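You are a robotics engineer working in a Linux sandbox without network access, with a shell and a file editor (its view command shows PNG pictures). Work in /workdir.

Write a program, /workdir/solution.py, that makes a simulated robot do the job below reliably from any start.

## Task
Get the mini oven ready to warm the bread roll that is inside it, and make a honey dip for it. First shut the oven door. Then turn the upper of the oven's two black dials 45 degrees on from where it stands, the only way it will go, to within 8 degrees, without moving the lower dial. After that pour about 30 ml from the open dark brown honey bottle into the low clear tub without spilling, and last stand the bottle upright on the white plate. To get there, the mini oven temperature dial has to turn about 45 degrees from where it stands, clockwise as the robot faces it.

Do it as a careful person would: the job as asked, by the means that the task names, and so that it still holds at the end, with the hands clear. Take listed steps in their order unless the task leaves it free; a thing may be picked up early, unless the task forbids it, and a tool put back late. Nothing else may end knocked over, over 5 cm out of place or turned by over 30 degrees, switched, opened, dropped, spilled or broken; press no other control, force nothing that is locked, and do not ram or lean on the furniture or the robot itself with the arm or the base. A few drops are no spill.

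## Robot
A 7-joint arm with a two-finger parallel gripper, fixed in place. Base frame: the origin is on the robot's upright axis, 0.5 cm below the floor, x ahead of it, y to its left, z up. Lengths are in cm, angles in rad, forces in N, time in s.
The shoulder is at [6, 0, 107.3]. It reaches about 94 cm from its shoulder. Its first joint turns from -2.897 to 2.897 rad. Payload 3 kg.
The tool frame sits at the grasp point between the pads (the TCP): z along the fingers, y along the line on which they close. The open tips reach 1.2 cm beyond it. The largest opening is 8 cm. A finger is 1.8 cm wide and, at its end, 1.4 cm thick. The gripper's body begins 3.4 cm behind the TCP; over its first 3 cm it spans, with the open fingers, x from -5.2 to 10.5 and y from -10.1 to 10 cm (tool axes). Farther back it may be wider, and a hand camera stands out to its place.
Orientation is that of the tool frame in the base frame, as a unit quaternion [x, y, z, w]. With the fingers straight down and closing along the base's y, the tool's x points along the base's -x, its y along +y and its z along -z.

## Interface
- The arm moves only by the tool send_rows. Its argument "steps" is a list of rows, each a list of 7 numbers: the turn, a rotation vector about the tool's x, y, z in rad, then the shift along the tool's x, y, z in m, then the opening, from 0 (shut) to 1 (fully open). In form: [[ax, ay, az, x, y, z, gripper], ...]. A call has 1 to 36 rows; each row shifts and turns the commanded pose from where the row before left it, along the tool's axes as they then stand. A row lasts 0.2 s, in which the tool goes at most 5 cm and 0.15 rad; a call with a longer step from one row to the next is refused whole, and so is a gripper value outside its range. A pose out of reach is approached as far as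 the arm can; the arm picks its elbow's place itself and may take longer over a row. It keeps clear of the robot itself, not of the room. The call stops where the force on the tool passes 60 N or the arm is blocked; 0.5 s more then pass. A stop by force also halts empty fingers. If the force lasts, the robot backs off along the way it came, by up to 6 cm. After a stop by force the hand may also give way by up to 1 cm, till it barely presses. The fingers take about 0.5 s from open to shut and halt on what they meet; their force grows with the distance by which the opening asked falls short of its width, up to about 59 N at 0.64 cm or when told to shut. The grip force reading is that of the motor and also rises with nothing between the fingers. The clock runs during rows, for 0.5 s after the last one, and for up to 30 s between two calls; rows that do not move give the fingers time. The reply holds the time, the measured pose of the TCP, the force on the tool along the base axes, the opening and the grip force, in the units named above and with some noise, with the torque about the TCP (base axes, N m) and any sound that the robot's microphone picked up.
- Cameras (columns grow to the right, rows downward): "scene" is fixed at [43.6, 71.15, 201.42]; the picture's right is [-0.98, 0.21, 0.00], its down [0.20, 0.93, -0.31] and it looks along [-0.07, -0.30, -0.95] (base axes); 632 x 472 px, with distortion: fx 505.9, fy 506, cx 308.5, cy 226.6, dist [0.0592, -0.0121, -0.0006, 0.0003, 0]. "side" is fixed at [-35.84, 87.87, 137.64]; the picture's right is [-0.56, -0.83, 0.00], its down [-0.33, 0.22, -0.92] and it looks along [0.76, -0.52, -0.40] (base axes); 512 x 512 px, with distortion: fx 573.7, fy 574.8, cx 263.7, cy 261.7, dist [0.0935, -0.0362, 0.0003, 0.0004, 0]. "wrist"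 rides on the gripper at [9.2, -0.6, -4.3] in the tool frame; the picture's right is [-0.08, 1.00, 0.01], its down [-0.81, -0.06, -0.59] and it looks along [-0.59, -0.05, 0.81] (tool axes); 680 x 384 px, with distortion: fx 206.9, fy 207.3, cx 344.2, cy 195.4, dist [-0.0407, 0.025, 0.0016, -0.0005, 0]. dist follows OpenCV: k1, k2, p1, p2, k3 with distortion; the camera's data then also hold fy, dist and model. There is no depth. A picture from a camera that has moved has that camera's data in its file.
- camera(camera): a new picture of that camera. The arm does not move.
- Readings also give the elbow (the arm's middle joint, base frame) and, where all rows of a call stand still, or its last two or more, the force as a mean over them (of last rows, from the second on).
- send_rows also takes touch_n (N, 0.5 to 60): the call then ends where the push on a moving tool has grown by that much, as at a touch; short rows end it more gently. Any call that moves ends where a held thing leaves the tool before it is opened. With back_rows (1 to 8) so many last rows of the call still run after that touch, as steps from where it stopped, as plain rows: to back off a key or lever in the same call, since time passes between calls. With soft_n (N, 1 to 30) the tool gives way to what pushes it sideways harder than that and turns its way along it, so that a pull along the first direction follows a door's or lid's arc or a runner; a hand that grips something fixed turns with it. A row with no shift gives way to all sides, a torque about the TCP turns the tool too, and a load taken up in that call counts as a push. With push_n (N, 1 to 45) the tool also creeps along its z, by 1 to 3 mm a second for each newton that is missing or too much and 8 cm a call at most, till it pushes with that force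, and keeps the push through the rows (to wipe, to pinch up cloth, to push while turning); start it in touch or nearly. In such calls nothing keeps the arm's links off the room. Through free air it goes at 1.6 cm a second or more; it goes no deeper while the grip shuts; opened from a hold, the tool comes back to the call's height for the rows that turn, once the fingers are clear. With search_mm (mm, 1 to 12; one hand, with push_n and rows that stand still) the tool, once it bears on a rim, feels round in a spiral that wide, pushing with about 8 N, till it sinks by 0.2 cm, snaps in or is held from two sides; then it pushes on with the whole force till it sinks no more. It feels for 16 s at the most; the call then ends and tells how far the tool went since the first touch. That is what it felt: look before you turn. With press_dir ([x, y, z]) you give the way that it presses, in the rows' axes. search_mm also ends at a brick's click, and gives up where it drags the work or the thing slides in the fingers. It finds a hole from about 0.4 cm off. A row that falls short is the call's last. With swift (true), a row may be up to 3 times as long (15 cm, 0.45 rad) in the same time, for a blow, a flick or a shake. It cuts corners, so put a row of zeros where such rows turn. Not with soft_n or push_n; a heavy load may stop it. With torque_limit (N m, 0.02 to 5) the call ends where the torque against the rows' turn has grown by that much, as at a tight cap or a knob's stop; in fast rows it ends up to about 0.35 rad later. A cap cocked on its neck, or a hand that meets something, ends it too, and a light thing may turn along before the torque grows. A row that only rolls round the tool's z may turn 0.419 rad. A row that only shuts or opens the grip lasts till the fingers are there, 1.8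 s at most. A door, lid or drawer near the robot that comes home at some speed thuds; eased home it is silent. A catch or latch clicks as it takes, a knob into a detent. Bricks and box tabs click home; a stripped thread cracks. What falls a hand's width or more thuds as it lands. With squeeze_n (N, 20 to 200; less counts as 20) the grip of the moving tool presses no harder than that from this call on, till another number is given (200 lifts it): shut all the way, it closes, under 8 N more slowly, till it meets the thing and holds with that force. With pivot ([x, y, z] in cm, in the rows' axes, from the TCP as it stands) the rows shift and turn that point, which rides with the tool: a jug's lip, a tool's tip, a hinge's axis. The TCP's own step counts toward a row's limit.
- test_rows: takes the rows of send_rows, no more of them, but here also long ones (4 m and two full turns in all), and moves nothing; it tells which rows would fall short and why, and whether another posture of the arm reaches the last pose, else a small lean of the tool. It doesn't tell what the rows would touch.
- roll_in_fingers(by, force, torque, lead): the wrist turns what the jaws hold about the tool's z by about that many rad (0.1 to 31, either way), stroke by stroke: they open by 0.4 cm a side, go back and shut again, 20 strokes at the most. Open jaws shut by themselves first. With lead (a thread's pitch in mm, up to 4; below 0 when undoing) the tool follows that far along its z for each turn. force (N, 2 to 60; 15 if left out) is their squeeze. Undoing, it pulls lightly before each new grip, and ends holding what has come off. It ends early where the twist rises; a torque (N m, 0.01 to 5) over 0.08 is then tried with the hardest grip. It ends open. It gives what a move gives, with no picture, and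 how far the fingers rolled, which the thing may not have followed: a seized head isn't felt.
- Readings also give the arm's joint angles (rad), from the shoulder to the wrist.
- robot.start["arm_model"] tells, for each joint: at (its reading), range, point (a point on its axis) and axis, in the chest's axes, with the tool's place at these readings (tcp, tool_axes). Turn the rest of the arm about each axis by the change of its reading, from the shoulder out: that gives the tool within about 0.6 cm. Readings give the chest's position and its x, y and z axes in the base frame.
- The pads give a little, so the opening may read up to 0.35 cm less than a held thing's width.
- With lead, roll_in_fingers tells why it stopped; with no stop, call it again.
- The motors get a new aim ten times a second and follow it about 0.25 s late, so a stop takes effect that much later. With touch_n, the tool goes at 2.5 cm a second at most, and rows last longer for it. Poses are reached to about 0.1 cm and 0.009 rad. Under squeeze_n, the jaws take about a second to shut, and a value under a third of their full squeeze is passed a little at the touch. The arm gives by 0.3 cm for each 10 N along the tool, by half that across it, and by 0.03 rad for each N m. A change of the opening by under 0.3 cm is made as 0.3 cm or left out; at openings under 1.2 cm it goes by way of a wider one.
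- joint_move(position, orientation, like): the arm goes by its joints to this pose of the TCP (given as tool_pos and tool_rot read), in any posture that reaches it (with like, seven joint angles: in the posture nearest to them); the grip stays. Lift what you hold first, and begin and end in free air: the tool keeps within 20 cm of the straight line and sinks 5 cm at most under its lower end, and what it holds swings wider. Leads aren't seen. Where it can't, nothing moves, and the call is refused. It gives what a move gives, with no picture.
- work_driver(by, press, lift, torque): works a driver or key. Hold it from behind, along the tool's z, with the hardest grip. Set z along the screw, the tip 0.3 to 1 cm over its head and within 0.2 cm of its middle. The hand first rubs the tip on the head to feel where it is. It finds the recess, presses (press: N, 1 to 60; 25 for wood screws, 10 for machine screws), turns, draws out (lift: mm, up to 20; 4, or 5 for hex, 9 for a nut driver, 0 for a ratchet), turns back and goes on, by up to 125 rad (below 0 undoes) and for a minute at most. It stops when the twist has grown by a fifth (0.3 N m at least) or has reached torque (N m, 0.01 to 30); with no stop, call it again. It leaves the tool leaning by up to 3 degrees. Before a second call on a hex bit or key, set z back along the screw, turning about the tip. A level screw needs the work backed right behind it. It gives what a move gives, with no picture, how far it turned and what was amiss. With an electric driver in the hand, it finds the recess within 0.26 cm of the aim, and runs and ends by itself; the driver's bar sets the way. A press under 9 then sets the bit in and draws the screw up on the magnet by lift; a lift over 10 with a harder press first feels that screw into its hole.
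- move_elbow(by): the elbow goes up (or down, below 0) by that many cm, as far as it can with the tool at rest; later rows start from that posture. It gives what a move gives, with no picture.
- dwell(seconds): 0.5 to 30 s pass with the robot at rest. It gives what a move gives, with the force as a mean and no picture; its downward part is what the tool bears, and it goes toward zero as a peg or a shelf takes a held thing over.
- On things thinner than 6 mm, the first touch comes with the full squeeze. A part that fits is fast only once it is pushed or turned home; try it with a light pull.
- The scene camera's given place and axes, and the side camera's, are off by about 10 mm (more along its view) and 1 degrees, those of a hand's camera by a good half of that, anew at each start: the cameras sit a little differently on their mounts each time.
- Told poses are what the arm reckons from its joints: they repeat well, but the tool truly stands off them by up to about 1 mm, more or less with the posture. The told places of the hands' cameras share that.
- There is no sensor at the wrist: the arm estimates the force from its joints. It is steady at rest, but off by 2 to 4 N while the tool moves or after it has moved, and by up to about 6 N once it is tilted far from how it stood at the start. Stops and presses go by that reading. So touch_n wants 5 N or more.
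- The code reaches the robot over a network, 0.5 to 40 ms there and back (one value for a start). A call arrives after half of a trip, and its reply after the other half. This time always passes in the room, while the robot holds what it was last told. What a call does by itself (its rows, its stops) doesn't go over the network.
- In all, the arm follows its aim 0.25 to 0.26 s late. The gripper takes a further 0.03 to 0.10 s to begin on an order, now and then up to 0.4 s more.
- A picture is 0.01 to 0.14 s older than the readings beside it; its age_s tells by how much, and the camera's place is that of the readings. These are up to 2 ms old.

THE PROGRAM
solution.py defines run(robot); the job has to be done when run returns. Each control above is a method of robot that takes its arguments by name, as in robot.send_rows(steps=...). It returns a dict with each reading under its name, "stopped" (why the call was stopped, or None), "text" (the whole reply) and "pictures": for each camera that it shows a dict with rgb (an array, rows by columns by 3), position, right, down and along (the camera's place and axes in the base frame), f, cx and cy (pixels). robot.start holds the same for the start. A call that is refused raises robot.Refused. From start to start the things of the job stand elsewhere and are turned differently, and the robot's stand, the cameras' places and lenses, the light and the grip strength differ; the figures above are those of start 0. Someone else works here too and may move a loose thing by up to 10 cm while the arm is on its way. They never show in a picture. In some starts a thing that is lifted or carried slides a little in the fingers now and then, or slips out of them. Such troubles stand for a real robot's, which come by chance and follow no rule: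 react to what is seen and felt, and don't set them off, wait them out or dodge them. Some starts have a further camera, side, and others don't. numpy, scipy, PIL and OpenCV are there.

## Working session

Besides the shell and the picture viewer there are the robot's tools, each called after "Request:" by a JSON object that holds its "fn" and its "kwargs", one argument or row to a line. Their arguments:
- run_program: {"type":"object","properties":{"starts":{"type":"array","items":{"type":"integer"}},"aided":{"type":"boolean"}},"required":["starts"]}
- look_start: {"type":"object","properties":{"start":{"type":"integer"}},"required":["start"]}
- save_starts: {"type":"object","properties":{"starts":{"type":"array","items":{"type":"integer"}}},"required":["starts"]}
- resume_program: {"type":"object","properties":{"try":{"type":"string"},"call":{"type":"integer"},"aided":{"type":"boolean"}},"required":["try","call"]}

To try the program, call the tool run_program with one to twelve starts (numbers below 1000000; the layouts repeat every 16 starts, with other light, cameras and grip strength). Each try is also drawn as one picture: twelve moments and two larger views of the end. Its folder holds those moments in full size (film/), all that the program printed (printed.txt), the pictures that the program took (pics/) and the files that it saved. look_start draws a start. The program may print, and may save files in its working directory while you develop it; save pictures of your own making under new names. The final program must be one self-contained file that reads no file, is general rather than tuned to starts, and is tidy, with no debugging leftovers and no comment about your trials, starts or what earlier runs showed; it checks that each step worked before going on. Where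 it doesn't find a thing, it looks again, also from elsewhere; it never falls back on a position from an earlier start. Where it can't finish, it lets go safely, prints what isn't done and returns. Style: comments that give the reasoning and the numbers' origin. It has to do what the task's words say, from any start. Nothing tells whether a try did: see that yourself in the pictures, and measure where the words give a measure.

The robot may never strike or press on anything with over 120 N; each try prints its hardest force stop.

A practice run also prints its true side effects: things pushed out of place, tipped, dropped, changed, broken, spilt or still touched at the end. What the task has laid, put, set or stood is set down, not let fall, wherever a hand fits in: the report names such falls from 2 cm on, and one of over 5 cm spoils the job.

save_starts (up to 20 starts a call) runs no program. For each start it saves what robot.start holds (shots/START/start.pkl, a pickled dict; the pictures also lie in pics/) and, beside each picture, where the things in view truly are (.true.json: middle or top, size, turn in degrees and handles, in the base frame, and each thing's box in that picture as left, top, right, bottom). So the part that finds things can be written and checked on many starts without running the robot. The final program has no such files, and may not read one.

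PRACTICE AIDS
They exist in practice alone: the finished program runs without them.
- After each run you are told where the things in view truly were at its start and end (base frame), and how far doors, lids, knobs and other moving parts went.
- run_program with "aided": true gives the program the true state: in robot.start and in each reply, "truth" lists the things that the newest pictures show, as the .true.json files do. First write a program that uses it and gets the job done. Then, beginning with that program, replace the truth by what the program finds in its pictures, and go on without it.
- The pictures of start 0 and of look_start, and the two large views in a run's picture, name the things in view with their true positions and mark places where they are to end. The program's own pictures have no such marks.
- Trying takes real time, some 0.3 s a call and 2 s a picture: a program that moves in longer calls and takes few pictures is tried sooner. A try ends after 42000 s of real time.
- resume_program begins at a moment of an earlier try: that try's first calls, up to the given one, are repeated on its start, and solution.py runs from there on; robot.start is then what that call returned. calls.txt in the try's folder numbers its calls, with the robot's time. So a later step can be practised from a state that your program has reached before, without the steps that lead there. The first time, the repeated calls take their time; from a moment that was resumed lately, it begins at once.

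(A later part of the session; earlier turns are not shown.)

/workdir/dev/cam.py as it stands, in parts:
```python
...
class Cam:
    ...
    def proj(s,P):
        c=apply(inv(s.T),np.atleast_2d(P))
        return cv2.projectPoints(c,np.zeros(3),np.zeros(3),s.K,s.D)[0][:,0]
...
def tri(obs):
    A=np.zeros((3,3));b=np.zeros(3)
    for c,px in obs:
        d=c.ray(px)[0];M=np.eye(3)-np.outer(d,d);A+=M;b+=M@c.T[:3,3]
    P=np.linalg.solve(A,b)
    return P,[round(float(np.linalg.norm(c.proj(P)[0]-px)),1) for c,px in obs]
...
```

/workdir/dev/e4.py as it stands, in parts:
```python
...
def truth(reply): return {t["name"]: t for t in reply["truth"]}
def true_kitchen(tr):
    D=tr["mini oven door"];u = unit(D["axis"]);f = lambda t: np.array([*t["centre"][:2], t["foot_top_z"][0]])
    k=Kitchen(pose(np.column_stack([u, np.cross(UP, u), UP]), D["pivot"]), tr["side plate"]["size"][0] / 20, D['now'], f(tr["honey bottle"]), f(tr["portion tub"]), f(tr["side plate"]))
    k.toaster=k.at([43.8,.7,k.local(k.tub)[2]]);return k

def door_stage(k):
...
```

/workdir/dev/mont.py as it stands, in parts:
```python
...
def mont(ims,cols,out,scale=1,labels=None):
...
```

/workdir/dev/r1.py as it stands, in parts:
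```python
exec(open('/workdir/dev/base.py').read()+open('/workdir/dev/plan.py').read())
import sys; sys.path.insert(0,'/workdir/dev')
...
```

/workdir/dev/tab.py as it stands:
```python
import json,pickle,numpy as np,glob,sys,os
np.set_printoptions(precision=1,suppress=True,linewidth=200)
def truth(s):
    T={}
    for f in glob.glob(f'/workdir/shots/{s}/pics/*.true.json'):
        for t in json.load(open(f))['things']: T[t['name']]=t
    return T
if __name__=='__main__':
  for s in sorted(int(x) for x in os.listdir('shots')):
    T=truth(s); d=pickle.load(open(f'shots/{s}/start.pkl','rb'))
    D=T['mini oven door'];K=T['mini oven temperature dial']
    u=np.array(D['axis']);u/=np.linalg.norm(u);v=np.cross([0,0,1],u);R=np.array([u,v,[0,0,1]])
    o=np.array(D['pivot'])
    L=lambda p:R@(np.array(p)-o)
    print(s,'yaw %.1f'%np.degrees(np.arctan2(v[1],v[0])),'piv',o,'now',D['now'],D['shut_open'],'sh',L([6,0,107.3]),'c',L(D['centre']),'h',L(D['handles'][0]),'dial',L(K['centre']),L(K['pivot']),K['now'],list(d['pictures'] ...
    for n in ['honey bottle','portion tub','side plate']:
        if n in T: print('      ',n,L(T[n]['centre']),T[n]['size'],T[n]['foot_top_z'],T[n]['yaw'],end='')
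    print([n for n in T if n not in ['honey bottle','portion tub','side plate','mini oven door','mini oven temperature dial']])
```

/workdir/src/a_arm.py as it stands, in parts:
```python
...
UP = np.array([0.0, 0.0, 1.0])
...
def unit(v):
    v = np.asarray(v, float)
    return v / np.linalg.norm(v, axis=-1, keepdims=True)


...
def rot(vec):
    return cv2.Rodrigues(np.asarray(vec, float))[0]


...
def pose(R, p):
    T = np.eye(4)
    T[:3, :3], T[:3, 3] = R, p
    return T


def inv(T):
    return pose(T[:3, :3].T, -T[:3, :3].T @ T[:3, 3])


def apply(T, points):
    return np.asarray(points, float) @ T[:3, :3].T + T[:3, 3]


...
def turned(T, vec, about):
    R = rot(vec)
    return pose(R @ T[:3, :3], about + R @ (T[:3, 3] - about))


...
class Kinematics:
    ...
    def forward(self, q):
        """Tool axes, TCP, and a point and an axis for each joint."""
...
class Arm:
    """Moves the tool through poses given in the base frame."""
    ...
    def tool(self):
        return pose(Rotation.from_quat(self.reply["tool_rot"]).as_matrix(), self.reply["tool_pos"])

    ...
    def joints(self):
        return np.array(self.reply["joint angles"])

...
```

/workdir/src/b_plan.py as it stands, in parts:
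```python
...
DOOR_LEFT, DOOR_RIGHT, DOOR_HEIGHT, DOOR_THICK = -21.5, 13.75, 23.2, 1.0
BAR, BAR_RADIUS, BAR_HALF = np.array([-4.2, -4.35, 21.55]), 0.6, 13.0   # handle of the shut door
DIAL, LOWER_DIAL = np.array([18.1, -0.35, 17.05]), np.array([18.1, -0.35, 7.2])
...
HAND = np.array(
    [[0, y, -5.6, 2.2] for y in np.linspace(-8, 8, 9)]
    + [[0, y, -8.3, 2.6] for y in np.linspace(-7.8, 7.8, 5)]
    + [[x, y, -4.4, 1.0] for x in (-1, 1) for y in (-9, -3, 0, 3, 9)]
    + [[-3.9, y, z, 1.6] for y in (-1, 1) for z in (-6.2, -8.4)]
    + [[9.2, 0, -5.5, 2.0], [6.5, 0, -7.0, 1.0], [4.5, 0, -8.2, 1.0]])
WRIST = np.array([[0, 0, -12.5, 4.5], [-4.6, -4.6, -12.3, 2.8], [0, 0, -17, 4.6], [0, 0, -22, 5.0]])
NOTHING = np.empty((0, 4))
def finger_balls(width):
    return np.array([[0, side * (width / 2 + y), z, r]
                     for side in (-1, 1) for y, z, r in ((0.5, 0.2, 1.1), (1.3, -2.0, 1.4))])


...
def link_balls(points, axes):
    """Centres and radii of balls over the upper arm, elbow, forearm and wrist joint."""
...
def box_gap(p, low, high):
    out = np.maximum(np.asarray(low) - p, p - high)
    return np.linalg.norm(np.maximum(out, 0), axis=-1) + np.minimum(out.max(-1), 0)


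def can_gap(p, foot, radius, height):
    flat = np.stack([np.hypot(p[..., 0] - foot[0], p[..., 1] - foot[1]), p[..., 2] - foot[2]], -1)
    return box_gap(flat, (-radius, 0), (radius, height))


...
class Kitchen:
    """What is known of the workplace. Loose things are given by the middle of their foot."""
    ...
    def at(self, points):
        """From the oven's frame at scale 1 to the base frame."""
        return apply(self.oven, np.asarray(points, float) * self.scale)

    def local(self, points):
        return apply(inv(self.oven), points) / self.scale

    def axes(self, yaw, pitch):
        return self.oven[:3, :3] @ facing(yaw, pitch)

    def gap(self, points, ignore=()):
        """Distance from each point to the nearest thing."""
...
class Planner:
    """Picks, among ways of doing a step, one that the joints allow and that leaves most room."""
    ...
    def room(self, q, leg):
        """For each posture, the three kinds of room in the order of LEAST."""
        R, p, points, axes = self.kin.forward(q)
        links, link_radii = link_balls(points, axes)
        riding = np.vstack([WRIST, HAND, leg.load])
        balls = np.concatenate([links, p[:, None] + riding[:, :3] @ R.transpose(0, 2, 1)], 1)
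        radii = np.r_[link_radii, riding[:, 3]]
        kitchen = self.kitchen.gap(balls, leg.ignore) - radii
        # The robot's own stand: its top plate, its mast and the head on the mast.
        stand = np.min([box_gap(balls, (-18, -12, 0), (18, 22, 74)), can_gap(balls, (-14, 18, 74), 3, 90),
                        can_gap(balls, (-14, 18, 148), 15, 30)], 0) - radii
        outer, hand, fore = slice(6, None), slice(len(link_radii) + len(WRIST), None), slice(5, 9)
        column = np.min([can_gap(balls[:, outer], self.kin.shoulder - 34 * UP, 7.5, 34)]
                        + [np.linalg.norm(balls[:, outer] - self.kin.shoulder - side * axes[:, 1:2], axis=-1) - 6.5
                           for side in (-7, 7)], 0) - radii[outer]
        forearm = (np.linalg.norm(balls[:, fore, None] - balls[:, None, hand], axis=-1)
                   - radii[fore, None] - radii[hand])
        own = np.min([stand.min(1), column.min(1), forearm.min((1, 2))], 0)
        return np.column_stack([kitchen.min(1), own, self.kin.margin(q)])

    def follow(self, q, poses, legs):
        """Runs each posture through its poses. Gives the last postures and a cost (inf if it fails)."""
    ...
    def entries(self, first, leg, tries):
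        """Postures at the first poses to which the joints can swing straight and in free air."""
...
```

View /workdir/viz/a.png

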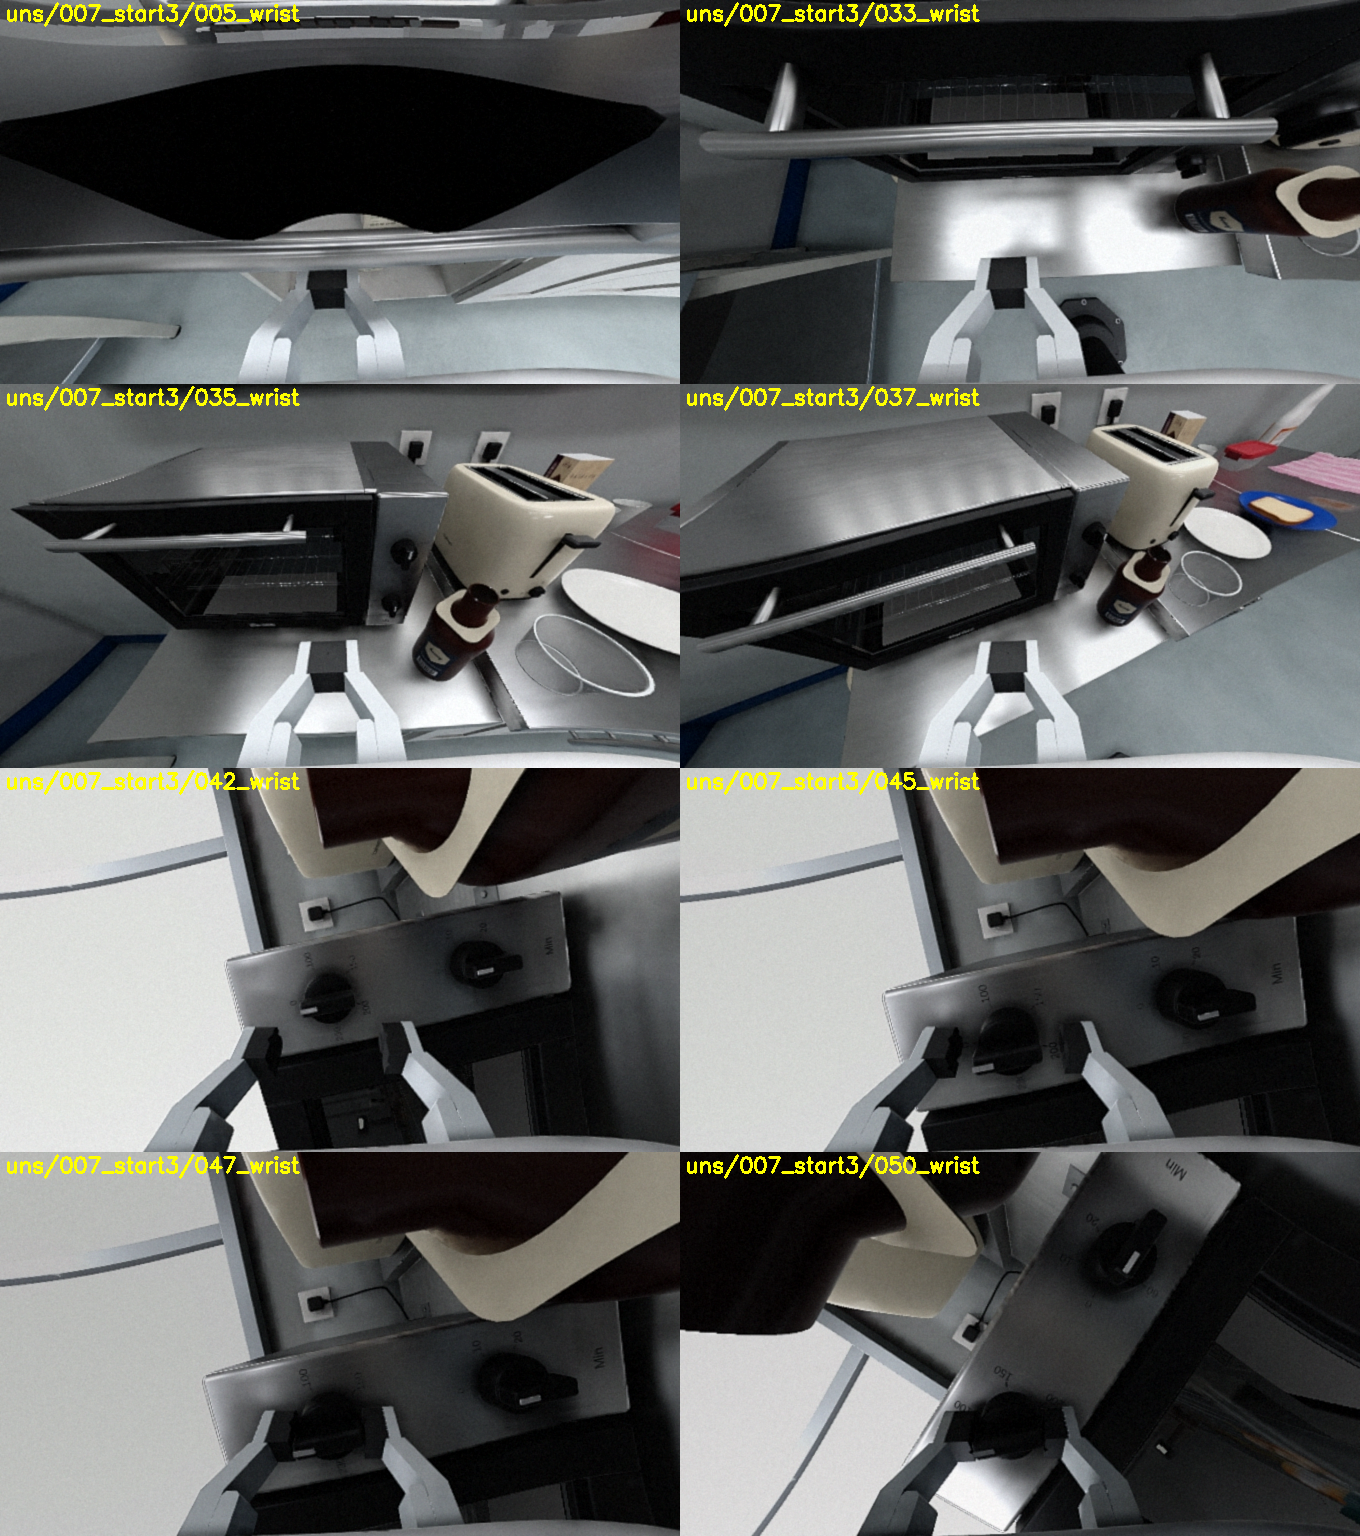

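```bash
cd /workdir && cat > dev/m4.py <<'E'
import sys; sys.path.insert(0,'dev')
from cam import *; from tab import truth
T=truth(3);D=T['mini oven door'];u=unit(D['axis']);O=pose(np.column_stack([u,np.cross([0,0,1],u),[0,0,1]]),D['pivot']);s=T['side plate']['size'][0]/20
C={n:Cam(f'runs/007_start3/pics/{n}_wrist.png') for n in ('033','035','037')}
for name,obs in dict(right=[('033',(596,128)),('035',(305,153)),('037',(354,163))],left=[('033',(20,142)),('035',(46,160)),('037',(21,264))],dial=[('035',(404,168)),('037',(418,152))],corner=[('035',(448,109)),('037',(451,95))]).items():
    P,e=tri([(C[n],p) for n,p in obs]);print(name,apply(inv(O),P)/s,e)
print(D)
E
python dev/m4.py
```

```text
right [ 7.4 -4.  22.7] [3.3, 2.1, 1.7]
left [-16.4  -3.8  22.7] [5.8, 5.7, 4.6]
dial [17.5 -2.  19. ] [0.0, 0.0]
corner [21.3 -0.3 24.9] [0.2, 0.1]
{'name': 'mini oven door', 'centre': [57.8, 34.2, 86.6], 'handles': [[48.2, 34.1, 82.6]], 'moves': 'turns', 'axis': [0.05, -1.0, 0.0], 'pivot': [70.1, 31.0, 86.2], 'now': 88.0, 'shut_open': [0.0, 88.0], 'box': [378, 200, 556, 314]}
```

```bash
cd /workdir && cat > dev/off.py <<'E'
# offline harness: loads src + e4 helpers
import sys,glob,pickle,time
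sys.path.insert(0,'/workdir/dev')
for f in sorted(glob.glob('/workdir/src/*.py')): exec(compile(open(f).read(),f,'exec'))
import tab
np.set_printoptions(precision=2, suppress=True, linewidth=200)
def true_kitchen(tr):
    D=tr["mini oven door"];u = unit(D["axis"]);f = lambda t: np.array([*t["centre"][:2], t["foot_top_z"][0]])
    k=Kitchen(pose(np.column_stack([u, np.cross(UP, u), UP]), D["pivot"]), tr["side plate"]["size"][0] / 20, D['now'], f(tr["honey bottle"]), f(tr["portion tub"]), f(tr["side plate"]))
    k.toaster=k.at([43.8,.7,k.local(k.tub)[2]]);return k
class Fake:
    def __init__(s,n): s.start=pickle.load(open(f'/workdir/shots/{n}/start.pkl','rb'))
def setup(n):
    arm=Arm(Fake(n));k=true_kitchen(tab.truth(n));return arm,k,Planner(arm,k)
def put(arm,q):
    R,p=arm.kin.forward(q)[:2];arm.reply=dict(arm.reply,**{"joint angles":list(q),"tool_pos":p[0],"tool_rot":Rotation.from_matrix(R[0]).as_quat()})
E
cat > dev/p1.py <<'E'
exec(open('/workdir/dev/off.py').read()); exec(open('/workdir/dev/e4.py').read())
for n in (6,7,15):
    arm,k,P=setup(n);ways,legs=door_stage(k)
    first=np.array([w.poses[0] for w in ways])
    print(n,'start room',P.room(arm.joints,legs[0]),k.local(arm.tool[:3,3]),arm.joints,k.local(arm.kin.shoulder))
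    c,q,cost=P.entries(first,legs[0],18);print(len(c))
    if len(c):
      for m in range(1,len(legs)+1):
        qq,more=P.follow(q,np.array([w.poses for w in ways])[c],legs[:m]);print(m,np.isfinite(more).sum(),end='; ')
        if not np.isfinite(more).any(): print(P.room(qq,legs[m-1])[:10],qq[:10]);break
print(arm.kin.low,arm.kin.high)
E
python dev/p1.py
```

```text
6 start room [[36.02 -2.78  0.41]] [  3.79 -40.67  38.37] [ 1.29 -0.35  0.43  2.09  0.15  1.38  1.67] [ 41.08 -69.62  25.82]
66
1 0; [[ 6.68 -6.56  0.72]
 [ 6.68 -7.52  0.66]
 [ 6.68 -4.24  0.82]
 [ 6.68 -3.96  0.84]
 [ 6.68 -3.69  0.86]
 [ 6.68 -4.39  0.74]
 [ 6.68 -6.11  0.49]
 [ 6.68 -3.47  0.78]
 [ 6.68 -4.64  0.72]
 [ 7.03 -5.84  0.73]] [[ 2.15  0.65 -0.09  1.96 -1.71  1.33 -0.52]
 [ 2.21  0.66 -0.15  1.96 -1.68  1.3  -0.51]
 [ 2.04  0.55 -0.02  2.14 -1.79  1.36 -0.43]
 [ 2.02  0.55  0.    2.14 -1.8   1.37 -0.44]
 [ 2.    0.55  0.02  2.15 -1.81  1.38 -0.44]
 [ 2.12  0.49 -0.14  2.26 -1.81  1.31 -0.37]
 [ 2.38  0.53 -0.4   2.25 -1.74  1.2  -0.35]
 [ 2.04  0.49 -0.06  2.26 -1.83  1.34 -0.37]
 [ 2.15  0.5  -0.16  2.25 -1.8   1.3  -0.37]
 [ 2.13  0.58 -0.1   1.98 -1.62  1.16 -0.59]]
7 start room [[6.34 6.77 1.3 ]] [48.72  7.31 38.31] [ 0.2  -0.17  0.02  1.74  0.    1.58  0.21] [ 58.62 -40.02  18.44]
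0
15 start room [[28.13 -1.41  0.55]] [ 12.65 -30.96  43.74] [ 1.33 -0.07  0.2   1.43  0.01  1.78  1.53] [ 63.6  -38.13  15.85]
292
1 202; 2 202; 3 202; 4 202; 5 202; 6 202; 7 202; 8 202; 9 202; 10 202; 11 202; 12 202; 13 202; 14 202; 15 202; 16 202; [-2.86 -1.73 -2.86  0.1  -2.86 -0.58 -3.65] [2.86 1.73 2.86 3.04 2.86 3.12 2.08]
```

```bash
cd /workdir && cat > dev/p2.py <<'E'
exec(open('/workdir/dev/off.py').read())
import cam as CM; from mont import mont
ims=[]
for n in (6,7,15,0):
    arm,k,P=setup(n)
    R,p,pts,ax=arm.kin.forward(arm.joints);L,r=link_balls(pts,ax)
    print(n,[ (g(L[0])-r).min() for g in (lambda b:box_gap(b, (-18, -12, 0), (18, 22, 74)),lambda b:can_gap(b, (-14, 18, 74), 3, 90),lambda b:can_gap(b, (-14, 18, 148), 15, 30))],arm.reply['elbow'])
    for c in ('scene','side'):
        C=CM.Cam(glob.glob(f'shots/{n}/pics/*{c}.png')[0]);im=C.im.copy()
        for P3 in [[(-14,18,74),(-14,18,164)],[(-18,-12,74),(18,-12,74),(18,22,74),(-18,22,74)],[(-14+15*np.cos(a),18+15*np.sin(a),148) for a in np.arange(0,6.3,.3)]]:
            cv2.polylines(im,[C.proj(np.array(P3,float)).clip(-3000,3000).astype(np.int32)],True,(0,0,255),1)
        ims.append(im)
mont(ims,3,'viz/a.png',.9)
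E
python dev/p2.py
```

```text
6 [np.float64(45.091471698922405), np.float64(0.4180965092695157), np.float64(-2.7808324023007174)] [1.62, -2.83, 139.51]
7 [np.float64(46.00630483470857), np.float64(15.479701022315925), np.float64(6.771182293456124)] [8.62, 0.7, 139.79]
15 [np.float64(46.26068026044611), np.float64(9.706504626585158), np.float64(-1.4110804315727847)] [5.81, 6.1, 139.4]
0 [np.float64(43.97309611373932), np.float64(12.10181980223675), np.float64(4.342913138537748)] [-0.49, -4.51, 139.0]
```

View /workdir/viz/a.png

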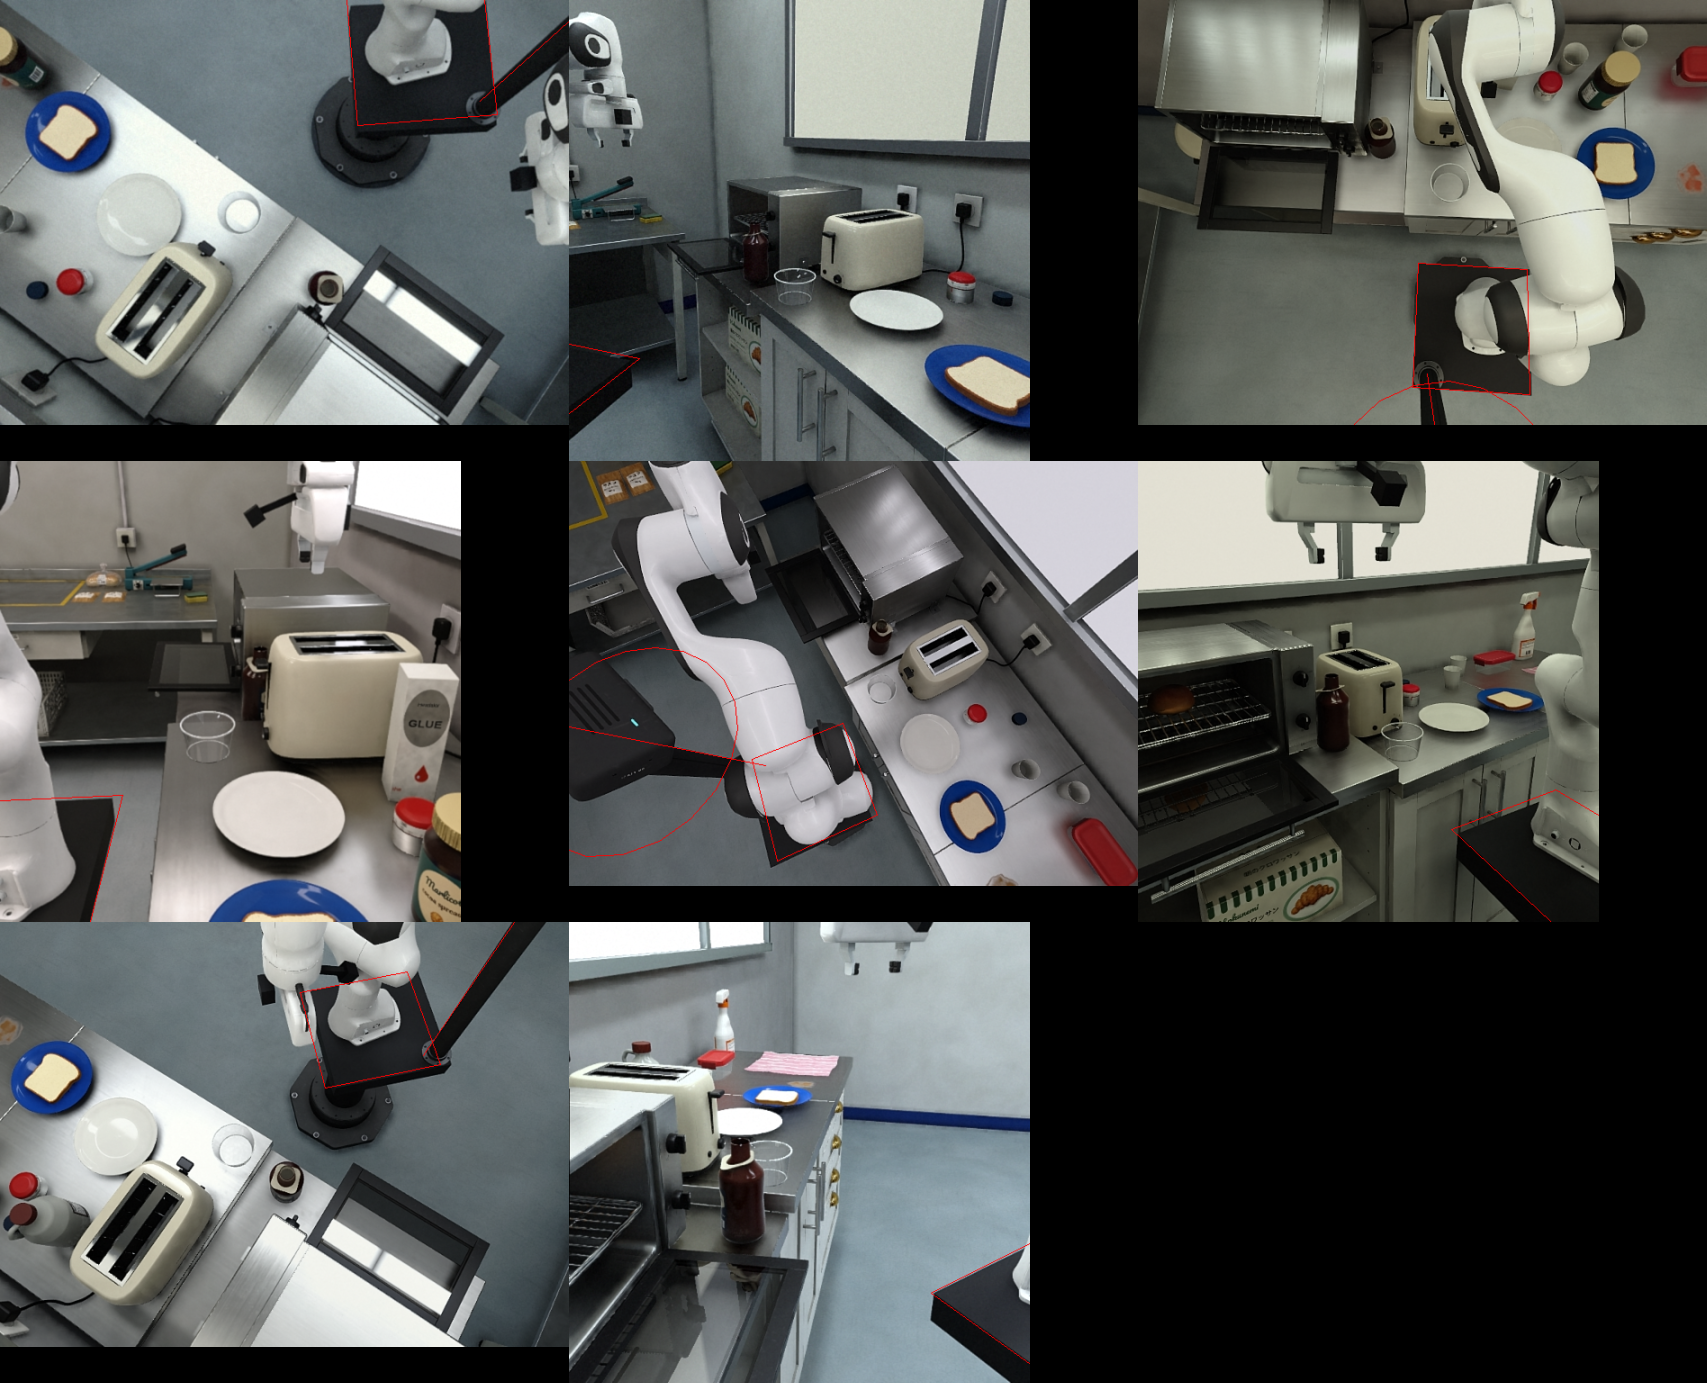

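```bash
cd /workdir && sed -i 's/0.6, 13.0   # handle/0.6, 12.2   # handle/; s/can_gap(balls, (-14, 18, 148), 15, 30)/can_gap(balls, (-14, 18, 151), 10, 30)/' src/b_plan.py && cat > dev/p3.py <<'E'
exec(open('/workdir/dev/off.py').read())
def hand_gap(k,T,load,ign):
    b=np.vstack([WRIST,HAND,load]);return (k.gap(apply(T,b[:,:3]),ign)-b[:,3]).min()
def grip(k,roll,pitch):
    axis=k.oven[:3,1];so = 1.2 * np.cos(np.radians(pitch)) + 0.9 * abs(np.sin(np.radians(pitch))) + 0.25
    return turned(pose(k.axes(0, pitch), k.at(DIAL) - so * axis), axis * np.radians(roll), k.at(DIAL))
rolls=np.arange(-180,180,15)
np.set_printoptions(precision=1)
arm,k,P=setup(0);k.door=0
print('   ',rolls*1.)
for p in range(-50,51,10): print(p,np.array([hand_gap(k,grip(k,r,p),NOTHING,('dial','bottle')) for r in rolls]))
for n in range(20):
    arm,k,P=setup(n);k.door=0
    out=[]
    for p in range(-50,51,10):
        g=np.array([hand_gap(k,grip(k,r,p),NOTHING,('dial',)) for r in rolls]);w=np.min([np.roll(g,-i) for i in range(4)],0)
        out+=[(round(float(x),1),int(r),p) for x,r in zip(w,rolls)]
    print(n,k.local(k.bottle)[:2],sorted(out)[::-1][:7])
E
python dev/p3.py
```

```text
    [-180. -165. -150. -135. -120. -105.  -90.  -75.  -60.  -45.  -30.  -15.    0.   15.   30.   45.   60.   75.   90.  105.  120.  135.  150.  165.]
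-50 [ 0.2  1.2  1.2  1.3  2.   2.7  1.9  0.6 -0.5 -0.4  0.1 -1.5 -2.1 -1.5  0.1  0.  -0.   0.3 -1.4 -0.   0.4  0.4  0.4  0. ]
-40 [0.4 1.4 2.4 2.5 2.9 3.4 2.1 1.3 1.3 2.  1.3 0.8 0.8 0.8 1.3 0.5 1.3 1.3 0.7 1.2 1.2 1.7 1.7 1.2]
-30 [0.7 1.4 2.5 3.6 3.9 3.4 2.2 1.8 1.9 2.8 2.3 2.  2.  2.  1.4 0.9 1.9 1.8 2.2 2.6 2.6 2.9 2.9 2.1]
-20 [1.2 1.4 2.2 3.9 4.4 3.2 2.4 2.3 2.4 3.5 3.4 3.2 3.2 2.  1.2 1.4 2.4 2.3 2.4 3.2 3.8 3.8 3.8 3. ]
-10 [1.8 1.4 1.8 3.2 3.8 2.9 2.6 2.5 2.8 4.1 4.1 4.1 3.2 1.6 1.2 1.9 2.8 2.5 2.6 2.9 3.8 4.1 4.1 3.9]
0 [2.5 1.3 1.4 2.5 3.2 2.6 2.6 1.1 1.3 2.6 4.2 4.2 2.5 1.3 1.4 2.5 3.2 2.6 2.6 2.6 3.2 4.2 3.7 2.8]
10 [ 1.2  1.4  1.2  1.9  2.7  2.5  2.1 -0.3 -0.2  1.8  3.3  3.9  1.8  1.4  1.8  3.2  3.8  2.9  2.6  2.5  2.8  4.1  2.7  1.4]
20 [-0.5 -0.1  1.   1.   1.   1.   1.  -0.7 -0.8  1.2  2.1  3.   1.2  1.4  2.2  3.5  4.4  3.2  2.4  2.3  2.4  3.5  2.  -0.1]
30 [-2.3 -0.8 -0.8 -0.8 -0.8 -0.8 -0.8 -0.8 -0.8 -0.2  1.2  2.1  0.7  1.4  1.9  2.7  4.1  3.4  2.2  1.8  1.9  2.5  0.7 -0.8]
40 [-3.1 -1.9 -2.4 -2.4 -2.4 -2.4 -2.4 -2.4 -2.4 -1.   0.7  1.2  0.4  1.4  1.2  2.1  3.5  3.5  2.1  1.3  1.3  2.  -0.2 -1.9]
50 [-3.8 -3.8 -3.8 -3.8 -3.8 -3.8 -3.8 -3.8 -3.4 -1.3  0.3  0.   0.2  1.3  0.8  1.7  2.8  2.8  1.9  0.6 -0.5 -0.4 -0.4 -2.9]
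0 [24.7 -9.6] [(1.2, -45, 20), (0.7, -30, 30), (0.6, 60, -40), (0.5, 75, -40), (0.5, -45, 10), (0.4, 150, -40), (0.4, -30, 40)]
1 [ 26.9 -11.3] [(1.0, 120, -40), (1.0, 105, -40), (1.0, -45, 20), (1.0, -60, 0), (0.8, 90, -40), (0.8, 75, -40), (0.8, 60, -40)]
2 [21.9 -5.7] [(1.0, 120, -40), (1.0, 105, -40), (1.0, -45, 20), (0.8, 90, -40), (0.5, 150, -30), (0.5, 135, -30), (0.5, 120, -30)]
3 [26.  -6.6] [(1.0, 120, -40), (1.0, 105, -40), (1.0, -45, 20), (0.9, 120, -30), (0.9, 105, -30), (0.9, 90, -30), (0.9, 75, -30)]
4 [ 25.  -11.3] [(1.0, -45, 20), (0.5, -30, 30), (0.4, -45, 10), (0.2, 105, -50), (0.2, 75, -40), (0.2, 60, -40), (0.1, 165, -40)]
5 [ 18.3 -12. ] [(1.0, 15, 50), (0.7, 30, 50), (0.3, 45, 50), (0.0, 15, 40), (-0.1, 0, 40), (-0.1, -15, 40), (-0.1, -30, 40)]
6 [18.9 -6.9] [(0.7, -165, -50), (0.6, 15, 50), (0.3, 120, -40), (0.1, 105, -40), (-0.0, 120, -50), (-0.0, 105, -50), (-0.0, 15, 40)]
7 [26.1  2.9] [(3.8, 120, -10), (3.3, -45, -10), (3.2, 105, -20), (3.2, -45, -20), (3.1, 120, -20), (2.9, 105, -10), (2.8, 120, 0)]
8 [25.8 -7.8] [(0.9, -45, 20), (0.8, 120, -40), (0.8, 105, -40), (0.8, 90, -40), (0.8, 75, -40), (0.3, 60, -40), (0.3, -45, 10)]
9 [ 22.1 -10.2] [(0.3, -15, 30), (0.3, -30, 30), (0.1, 0, 40), (0.1, -15, 40), (0.1, -30, 40), (0.0, 165, -50), (0.0, 150, -50)]
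10 [17.7 -8.1] [(0.8, 15, 50), (0.8, -150, -50), (0.6, -165, -50), (0.3, 30, 50), (0.1, 105, -50), (0.0, 120, -50), (-0.0, 0, 40)]
11 [27.9 -2.8] [(3.3, 105, -20), (2.8, 120, -20), (2.5, 90, -20), (2.4, 75, -20), (2.4, -75, -10), (2.4, -90, -10), (2.3, 105, -30)]
12 [26.4 -1.2] [(3.2, 105, -20), (2.9, 120, -20), (2.6, -60, -10), (2.6, -75, -10), (2.6, -90, -10), (2.5, 90, -20), (2.5, 75, -10)]
13 [24.  -7.6] [(1.2, -45, 20), (0.8, 120, -40), (0.8, 105, -40), (0.7, 90, -40), (0.7, 75, -40), (0.4, 150, -40), (0.4, 135, -40)]
14 [26.  -4.2] [(2.3, 105, -30), (2.3, 90, -30), (1.9, 120, -30), (1.9, 75, -30), (1.3, 120, -20), (1.3, 105, -20), (1.3, 90, -20)]
15 [26.5  0.6] [(3.7, 120, -10), (3.3, 105, -20), (3.1, -45, -10), (3.0, 105, -10), (2.9, -60, -10), (2.8, 120, -20), (2.7, 60, 0)]
16 [24.7 -9.6] [(1.2, -45, 20), (0.7, -30, 30), (0.6, 60, -40), (0.5, 75, -40), (0.5, -45, 10), (0.4, 150, -40), (0.4, -30, 40)]
17 [ 26.9 -11.3] [(1.0, 120, -40), (1.0, 105, -40), (1.0, -45, 20), (1.0, -60, 0), (0.8, 90, -40), (0.8, 75, -40), (0.8, 60, -40)]
18 [21.7 -5.7] [(1.0, 120, -40), (1.0, 105, -40), (0.9, -45, 20), (0.8, 90, -40), (0.5, 150, -30), (0.5, 135, -30), (0.5, 120, -30)]
19 [26.  -6.6] [(1.0, 120, -40), (1.0, 105, -40), (1.0, -45, 20), (0.9, 120, -30), (0.9, 105, -30), (0.9, 90, -30), (0.9, 75, -30)]
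```

```bash
cd /workdir && cat > dev/p4.py <<'E'
exec(open('/workdir/dev/off.py').read())
def hand_gap(k,T,load,ign):
    b=np.vstack([WRIST,HAND,load]);return (k.gap(apply(T,b[:,:3]),ign)-b[:,3]).min()
np.set_printoptions(precision=1)
for n in (7,15,12,6):
    arm,k,P=setup(n);k.door=0
    print(n,k.local(k.bottle),k.local(k.toaster),k.local(k.tub))
    yaws=np.arange(-20,101,10);print('  ',yaws*1.)
    for flip in (0,1):
      for p in (0,10,20,30,45,60,75,90):
        if flip and p<45: continue
        print(p,np.array([hand_gap(k,pose(k.axes(y,p)@rot([0,0,flip*np.pi]),k.bottle+UP*(17.7*k.scale-1.6)),finger_balls(5.5),('bottle',)) for y in yaws]))
E
python dev/p4.py
```

```text
7 [26.1  2.9 -2.2] [43.8  0.7  1.7] [45.3 -9.2  1.7]
   [-20. -10.   0.  10.  20.  30.  40.  50.  60.  70.  80.  90. 100.]
0 [-3.3 -1.6 -0.7 -0.3  0.1 -0.9 -1.8 -3.  -2.7 -4.2 -5.5 -5.6 -8.7]
10 [-3.5 -1.8 -1.5 -0.9  0.1 -0.9 -1.9 -2.9 -2.6 -4.  -5.5 -5.6 -9.1]
20 [-3.9 -2.4 -2.4 -1.3  0.  -0.8 -2.2 -2.6 -2.6 -3.7 -3.2 -5.6 -7.4]
30 [-4.3 -3.3 -3.  -1.8 -0.4 -0.7 -2.2 -2.1 -2.9 -3.1 -3.1 -4.7 -4.7]
45 [-5.2 -3.5 -3.  -2.5 -1.3 -1.2 -1.4 -2.  -2.7 -1.9 -2.  -2.4 -3.2]
60 [-5.6 -4.6 -3.  -2.1 -2.  -1.  -1.6 -1.9 -1.7 -2.1 -2.4 -2.4 -2.4]
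75 [-5.4 -5.5 -4.2 -3.1 -2.1 -1.4 -2.  -2.9 -3.7 -4.1 -4.1 -4.1 -4. ]
90 [-5.  -5.3 -5.4 -4.2 -3.3 -2.5 -3.1 -4.3 -5.2 -5.9 -6.3 -5.3 -3.7]
45 [-5.2 -3.5 -3.  -2.5 -1.3 -1.2 -1.4 -2.  -2.7 -1.9 -2.  -2.4 -3.2]
60 [-5.6 -4.6 -3.  -2.1 -2.  -1.  -1.6 -1.9 -1.2 -0.3 -0.6 -1.7 -1.6]
75 [-5.4 -5.5 -4.2 -3.1 -2.1 -1.4 -1.  -0.3  0.6  0.8 -0.5 -1.3 -1.2]
90 [-5.  -5.3 -5.4 -4.2 -3.3 -2.5 -1.6 -0.6 -0.7 -0.8 -0.8 -0.7 -0.8]
15 [26.5  0.6 -2.2] [43.8  0.7 -5.9] [41.7 -6.6 -5.9]
   [-20. -10.   0.  10.  20.  30.  40.  50.  60.  70.  80.  90. 100.]
0 [-0.9 -0.7  0.   0.6  0.7  0.1 -1.2 -1.5 -3.4 -2.9 -3.8 -3.3 -5.8]
10 [-1.5 -1.1 -0.   0.6  0.7  0.2 -1.2 -1.4 -1.9 -2.1 -2.4 -2.4 -3.1]
20 [-2.4 -1.5 -0.3  0.6  0.7  0.1 -0.7 -0.7 -1.2 -1.4 -1.  -1.  -1. ]
30 [-2.8 -1.9 -0.8  0.6  0.7  0.1 -0.3 -0.1 -0.9 -0.4  0.3 -0.4 -0.4]
45 [-2.9 -2.8 -1.7 -0.2  0.7  0.8  0.8  0.3  0.2  0.7  0.6  0.5  0.6]
60 [-3.7 -2.2 -2.  -1.2  0.1  0.3 -0.4 -1.  -1.6 -2.  -2.1 -2.1 -2. ]
75 [-4.6 -3.3 -1.7 -1.4 -0.9 -0.8 -1.8 -2.8 -3.5 -3.7 -3.7 -2.9 -1.6]
90 [-4.8 -4.5 -3.5 -2.2 -1.2 -1.6 -3.  -4.1 -5.  -5.7 -4.5 -2.9 -1.3]
45 [-2.9 -2.8 -1.7 -0.2  0.7  0.8  0.8  0.3  0.2  0.9  1.6 -0.3 -2.1]
60 [-3.7 -2.2 -2.  -1.2  0.1  1.1  1.5  1.1  1.3  2.   1.6 -0.3 -2.1]
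75 [-4.6 -3.3 -1.7 -1.4 -0.9  0.2  1.2  1.1  1.   1.   1.   0.8  0.2]
90 [-4.8 -4.5 -3.5 -2.2 -1.2 -0.9 -0.1 -0.3 -0.5 -0.7 -0.7 -0.5 -0.7]
12 [26.4 -1.2 -2.2] [43.8  0.7 -0.1] [46.2 -7.5 -0.1]
   [-20. -10.   0.  10.  20.  30.  40.  50.  60.  70.  80.  90. 100.]
0 [-0.3  0.6  0.7  1.   1.4  2.   0.4 -0.7 -1.6 -2.6 -1.9 -4.3 -6.4]
10 [-0.9  0.3  0.7  1.   1.4  1.8  0.3 -0.7 -1.6 -2.5 -1.9 -4.  -5.1]
20 [-1.3 -0.1  0.7  1.   1.4  1.5  0.3 -0.7 -1.8 -2.2 -2.  -2.  -4. ]
30 [-1.7 -0.6  0.7  1.   1.5  1.2  0.3 -0.5 -2.  -1.6 -2.1 -1.4 -2.8]
45 [-2.5 -1.5  0.1  1.   1.5  0.9  0.1 -0.9 -1.1 -1.  -1.3 -0.  -0.9]
60 [-2.  -2.  -0.9  0.6  1.1  0.3 -0.5 -1.1 -1.7 -2.  -2.  -1.1 -0.2]
75 [-3.  -1.5 -1.4 -0.5  0.3 -0.9 -1.9 -2.9 -3.6 -3.6 -2.4 -1.1  0.2]
90 [-4.1 -3.  -1.7 -1.3 -0.5 -1.7 -3.  -4.2 -5.1 -4.2 -2.7 -1.2 -1.1]
45 [-2.5 -1.5  0.1  1.   1.5  0.9  0.1 -0.9 -1.1 -1.  -1.3 -0.  -0.9]
60 [-2.  -2.  -0.9  0.6  1.4  0.7  0.  -0.2 -0.2 -0.5  0.4  1.6 -0.2]
75 [-3.  -1.5 -1.4 -0.5  0.6  0.7  0.8  0.5  0.5  1.1  1.3  1.1 -0.1]
90 [-4.1 -3.  -1.7 -1.3 -0.5  0.3 -0.  -0.4 -0.6 -0.6 -0.4 -0.6 -0.6]
6 [18.9 -6.9 -2.3] [43.8  0.7  1.7] [45.  -8.9  1.7]
   [-20. -10.   0.  10.  20.  30.  40.  50.  60.  70.  80.  90. 100.]
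0 [ 2.4  2.9  3.5  3.6  3.1  2.6  2.1  1.6  1.2  1.   0.9  0.8 -2.8]
10 [ 2.5  3.   3.5  3.6  3.1  2.6  2.1  1.6  1.3  1.   0.9  0.5 -2.7]
20 [ 2.5  3.   3.5  3.6  3.1  2.6  2.1  1.7  1.3  1.1  0.8  0.2 -1.3]
30 [ 2.5  3.   3.5  3.6  3.1  2.6  2.1  1.7  1.3  1.1  0.6 -0.2 -1.8]
45 [ 2.1  2.   2.   2.   2.1  2.3  2.2  1.7  1.4  0.9  0.2 -1.1 -2.7]
60 [-0.4 -0.7 -0.8 -0.7 -0.4 -0.1  0.5  0.6  1.2  0.5 -0.6 -2.2 -3.6]
75 [-2.  -2.9 -3.  -2.9 -2.6 -2.  -1.8 -1.   0.  -0.6 -1.9 -3.3 -3.9]
90 [-1.4 -2.9 -4.5 -4.6 -4.2 -3.5 -2.6 -2.1 -1.2 -2.5 -3.7 -3.7 -3.7]
45 [ 2.3  3.1  3.6  3.7  3.2  2.7  2.2  1.7  1.4  0.9  0.2 -1.1 -2.7]
60 [ 1.1  2.3  3.2  3.1  3.   2.7  2.2  1.8  1.2  0.5 -0.6 -2.2 -3.6]
75 [ 0.3  1.1  1.6  1.5  1.5  1.5  1.5  1.4  0.4 -0.6 -1.9 -3.3 -3.9]
90 [ 0.  -0.   0.  -0.   0.   0.   0.1 -0.1 -1.2 -2.5 -3.7 -3.7 -3.7]
```

Request:
{"fn": "save_starts", "kwargs": {
  "starts": [20,21,22,23,24,25,26,27,28,29,30,31,39,55,71,47,63,38,54,42]
}}

```text
shots/20: start.pkl, pics/000_scene.true.json, pics/000_wrist.true.json, pics/000_side.true.json
shots/21: start.pkl, pics/000_scene.true.json, pics/000_wrist.true.json, pics/000_side.true.json
shots/22: start.pkl, pics/000_scene.true.json, pics/000_wrist.true.json, pics/000_side.true.json
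shots/23: start.pkl, pics/000_scene.true.json, pics/000_wrist.true.json, pics/000_side.true.json
shots/24: start.pkl, pics/000_scene.true.json, pics/000_wrist.true.json, pics/000_side.true.json
shots/25: start.pkl, pics/000_scene.true.json, pics/000_wrist.true.json, pics/000_side.true.json
shots/26: start.pkl, pics/000_scene.true.json, pics/000_wrist.true.json, pics/000_side.true.json
shots/27: start.pkl, pics/000_scene.true.json, pics/000_wrist.true.json, pics/000_side.true.json
shots/28: start.pkl, pics/000_scene.true.json, pics/000_wrist.true.json, pics/000_side.true.json
shots/29: start.pkl, pics/000_scene.true.json, pics/000_wrist.true.json, pics/000_side.true.json
shots/30: start.pkl, pics/000_scene.true.json, pics/000_wrist.true.json, pics/000_side.true.json
shots/31: start.pkl, pics/000_scene.true.json, pics/000_wrist.true.json, pics/000_side.true.json
shots/39: start.pkl, pics/000_scene.true.json, pics/000_wrist.true.json, pics/000_side.true.json
shots/55: start.pkl, pics/000_scene.true.json, pics/000_wrist.true.json, pics/000_side.true.json
shots/71: start.pkl, pics/000_scene.true.json, pics/000_wrist.true.json, pics/000_side.true.json
shots/47: start.pkl, pics/000_scene.true.json, pics/000_wrist.true.json, pics/000_side.true.json
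shots/63: start.pkl, pics/000_scene.true.json, pics/000_wrist.true.json, pics/000_side.true.json
shots/38: start.pkl, pics/000_scene.true.json, pics/000_wrist.true.json, pics/000_side.true.json
shots/54: start.pkl, pics/000_scene.true.json, pics/000_wrist.true.json, pics/000_side.true.json
shots/42: start.pkl, pics/000_scene.true.json, pics/000_wrist.true.json, pics/000_side.true.json
```

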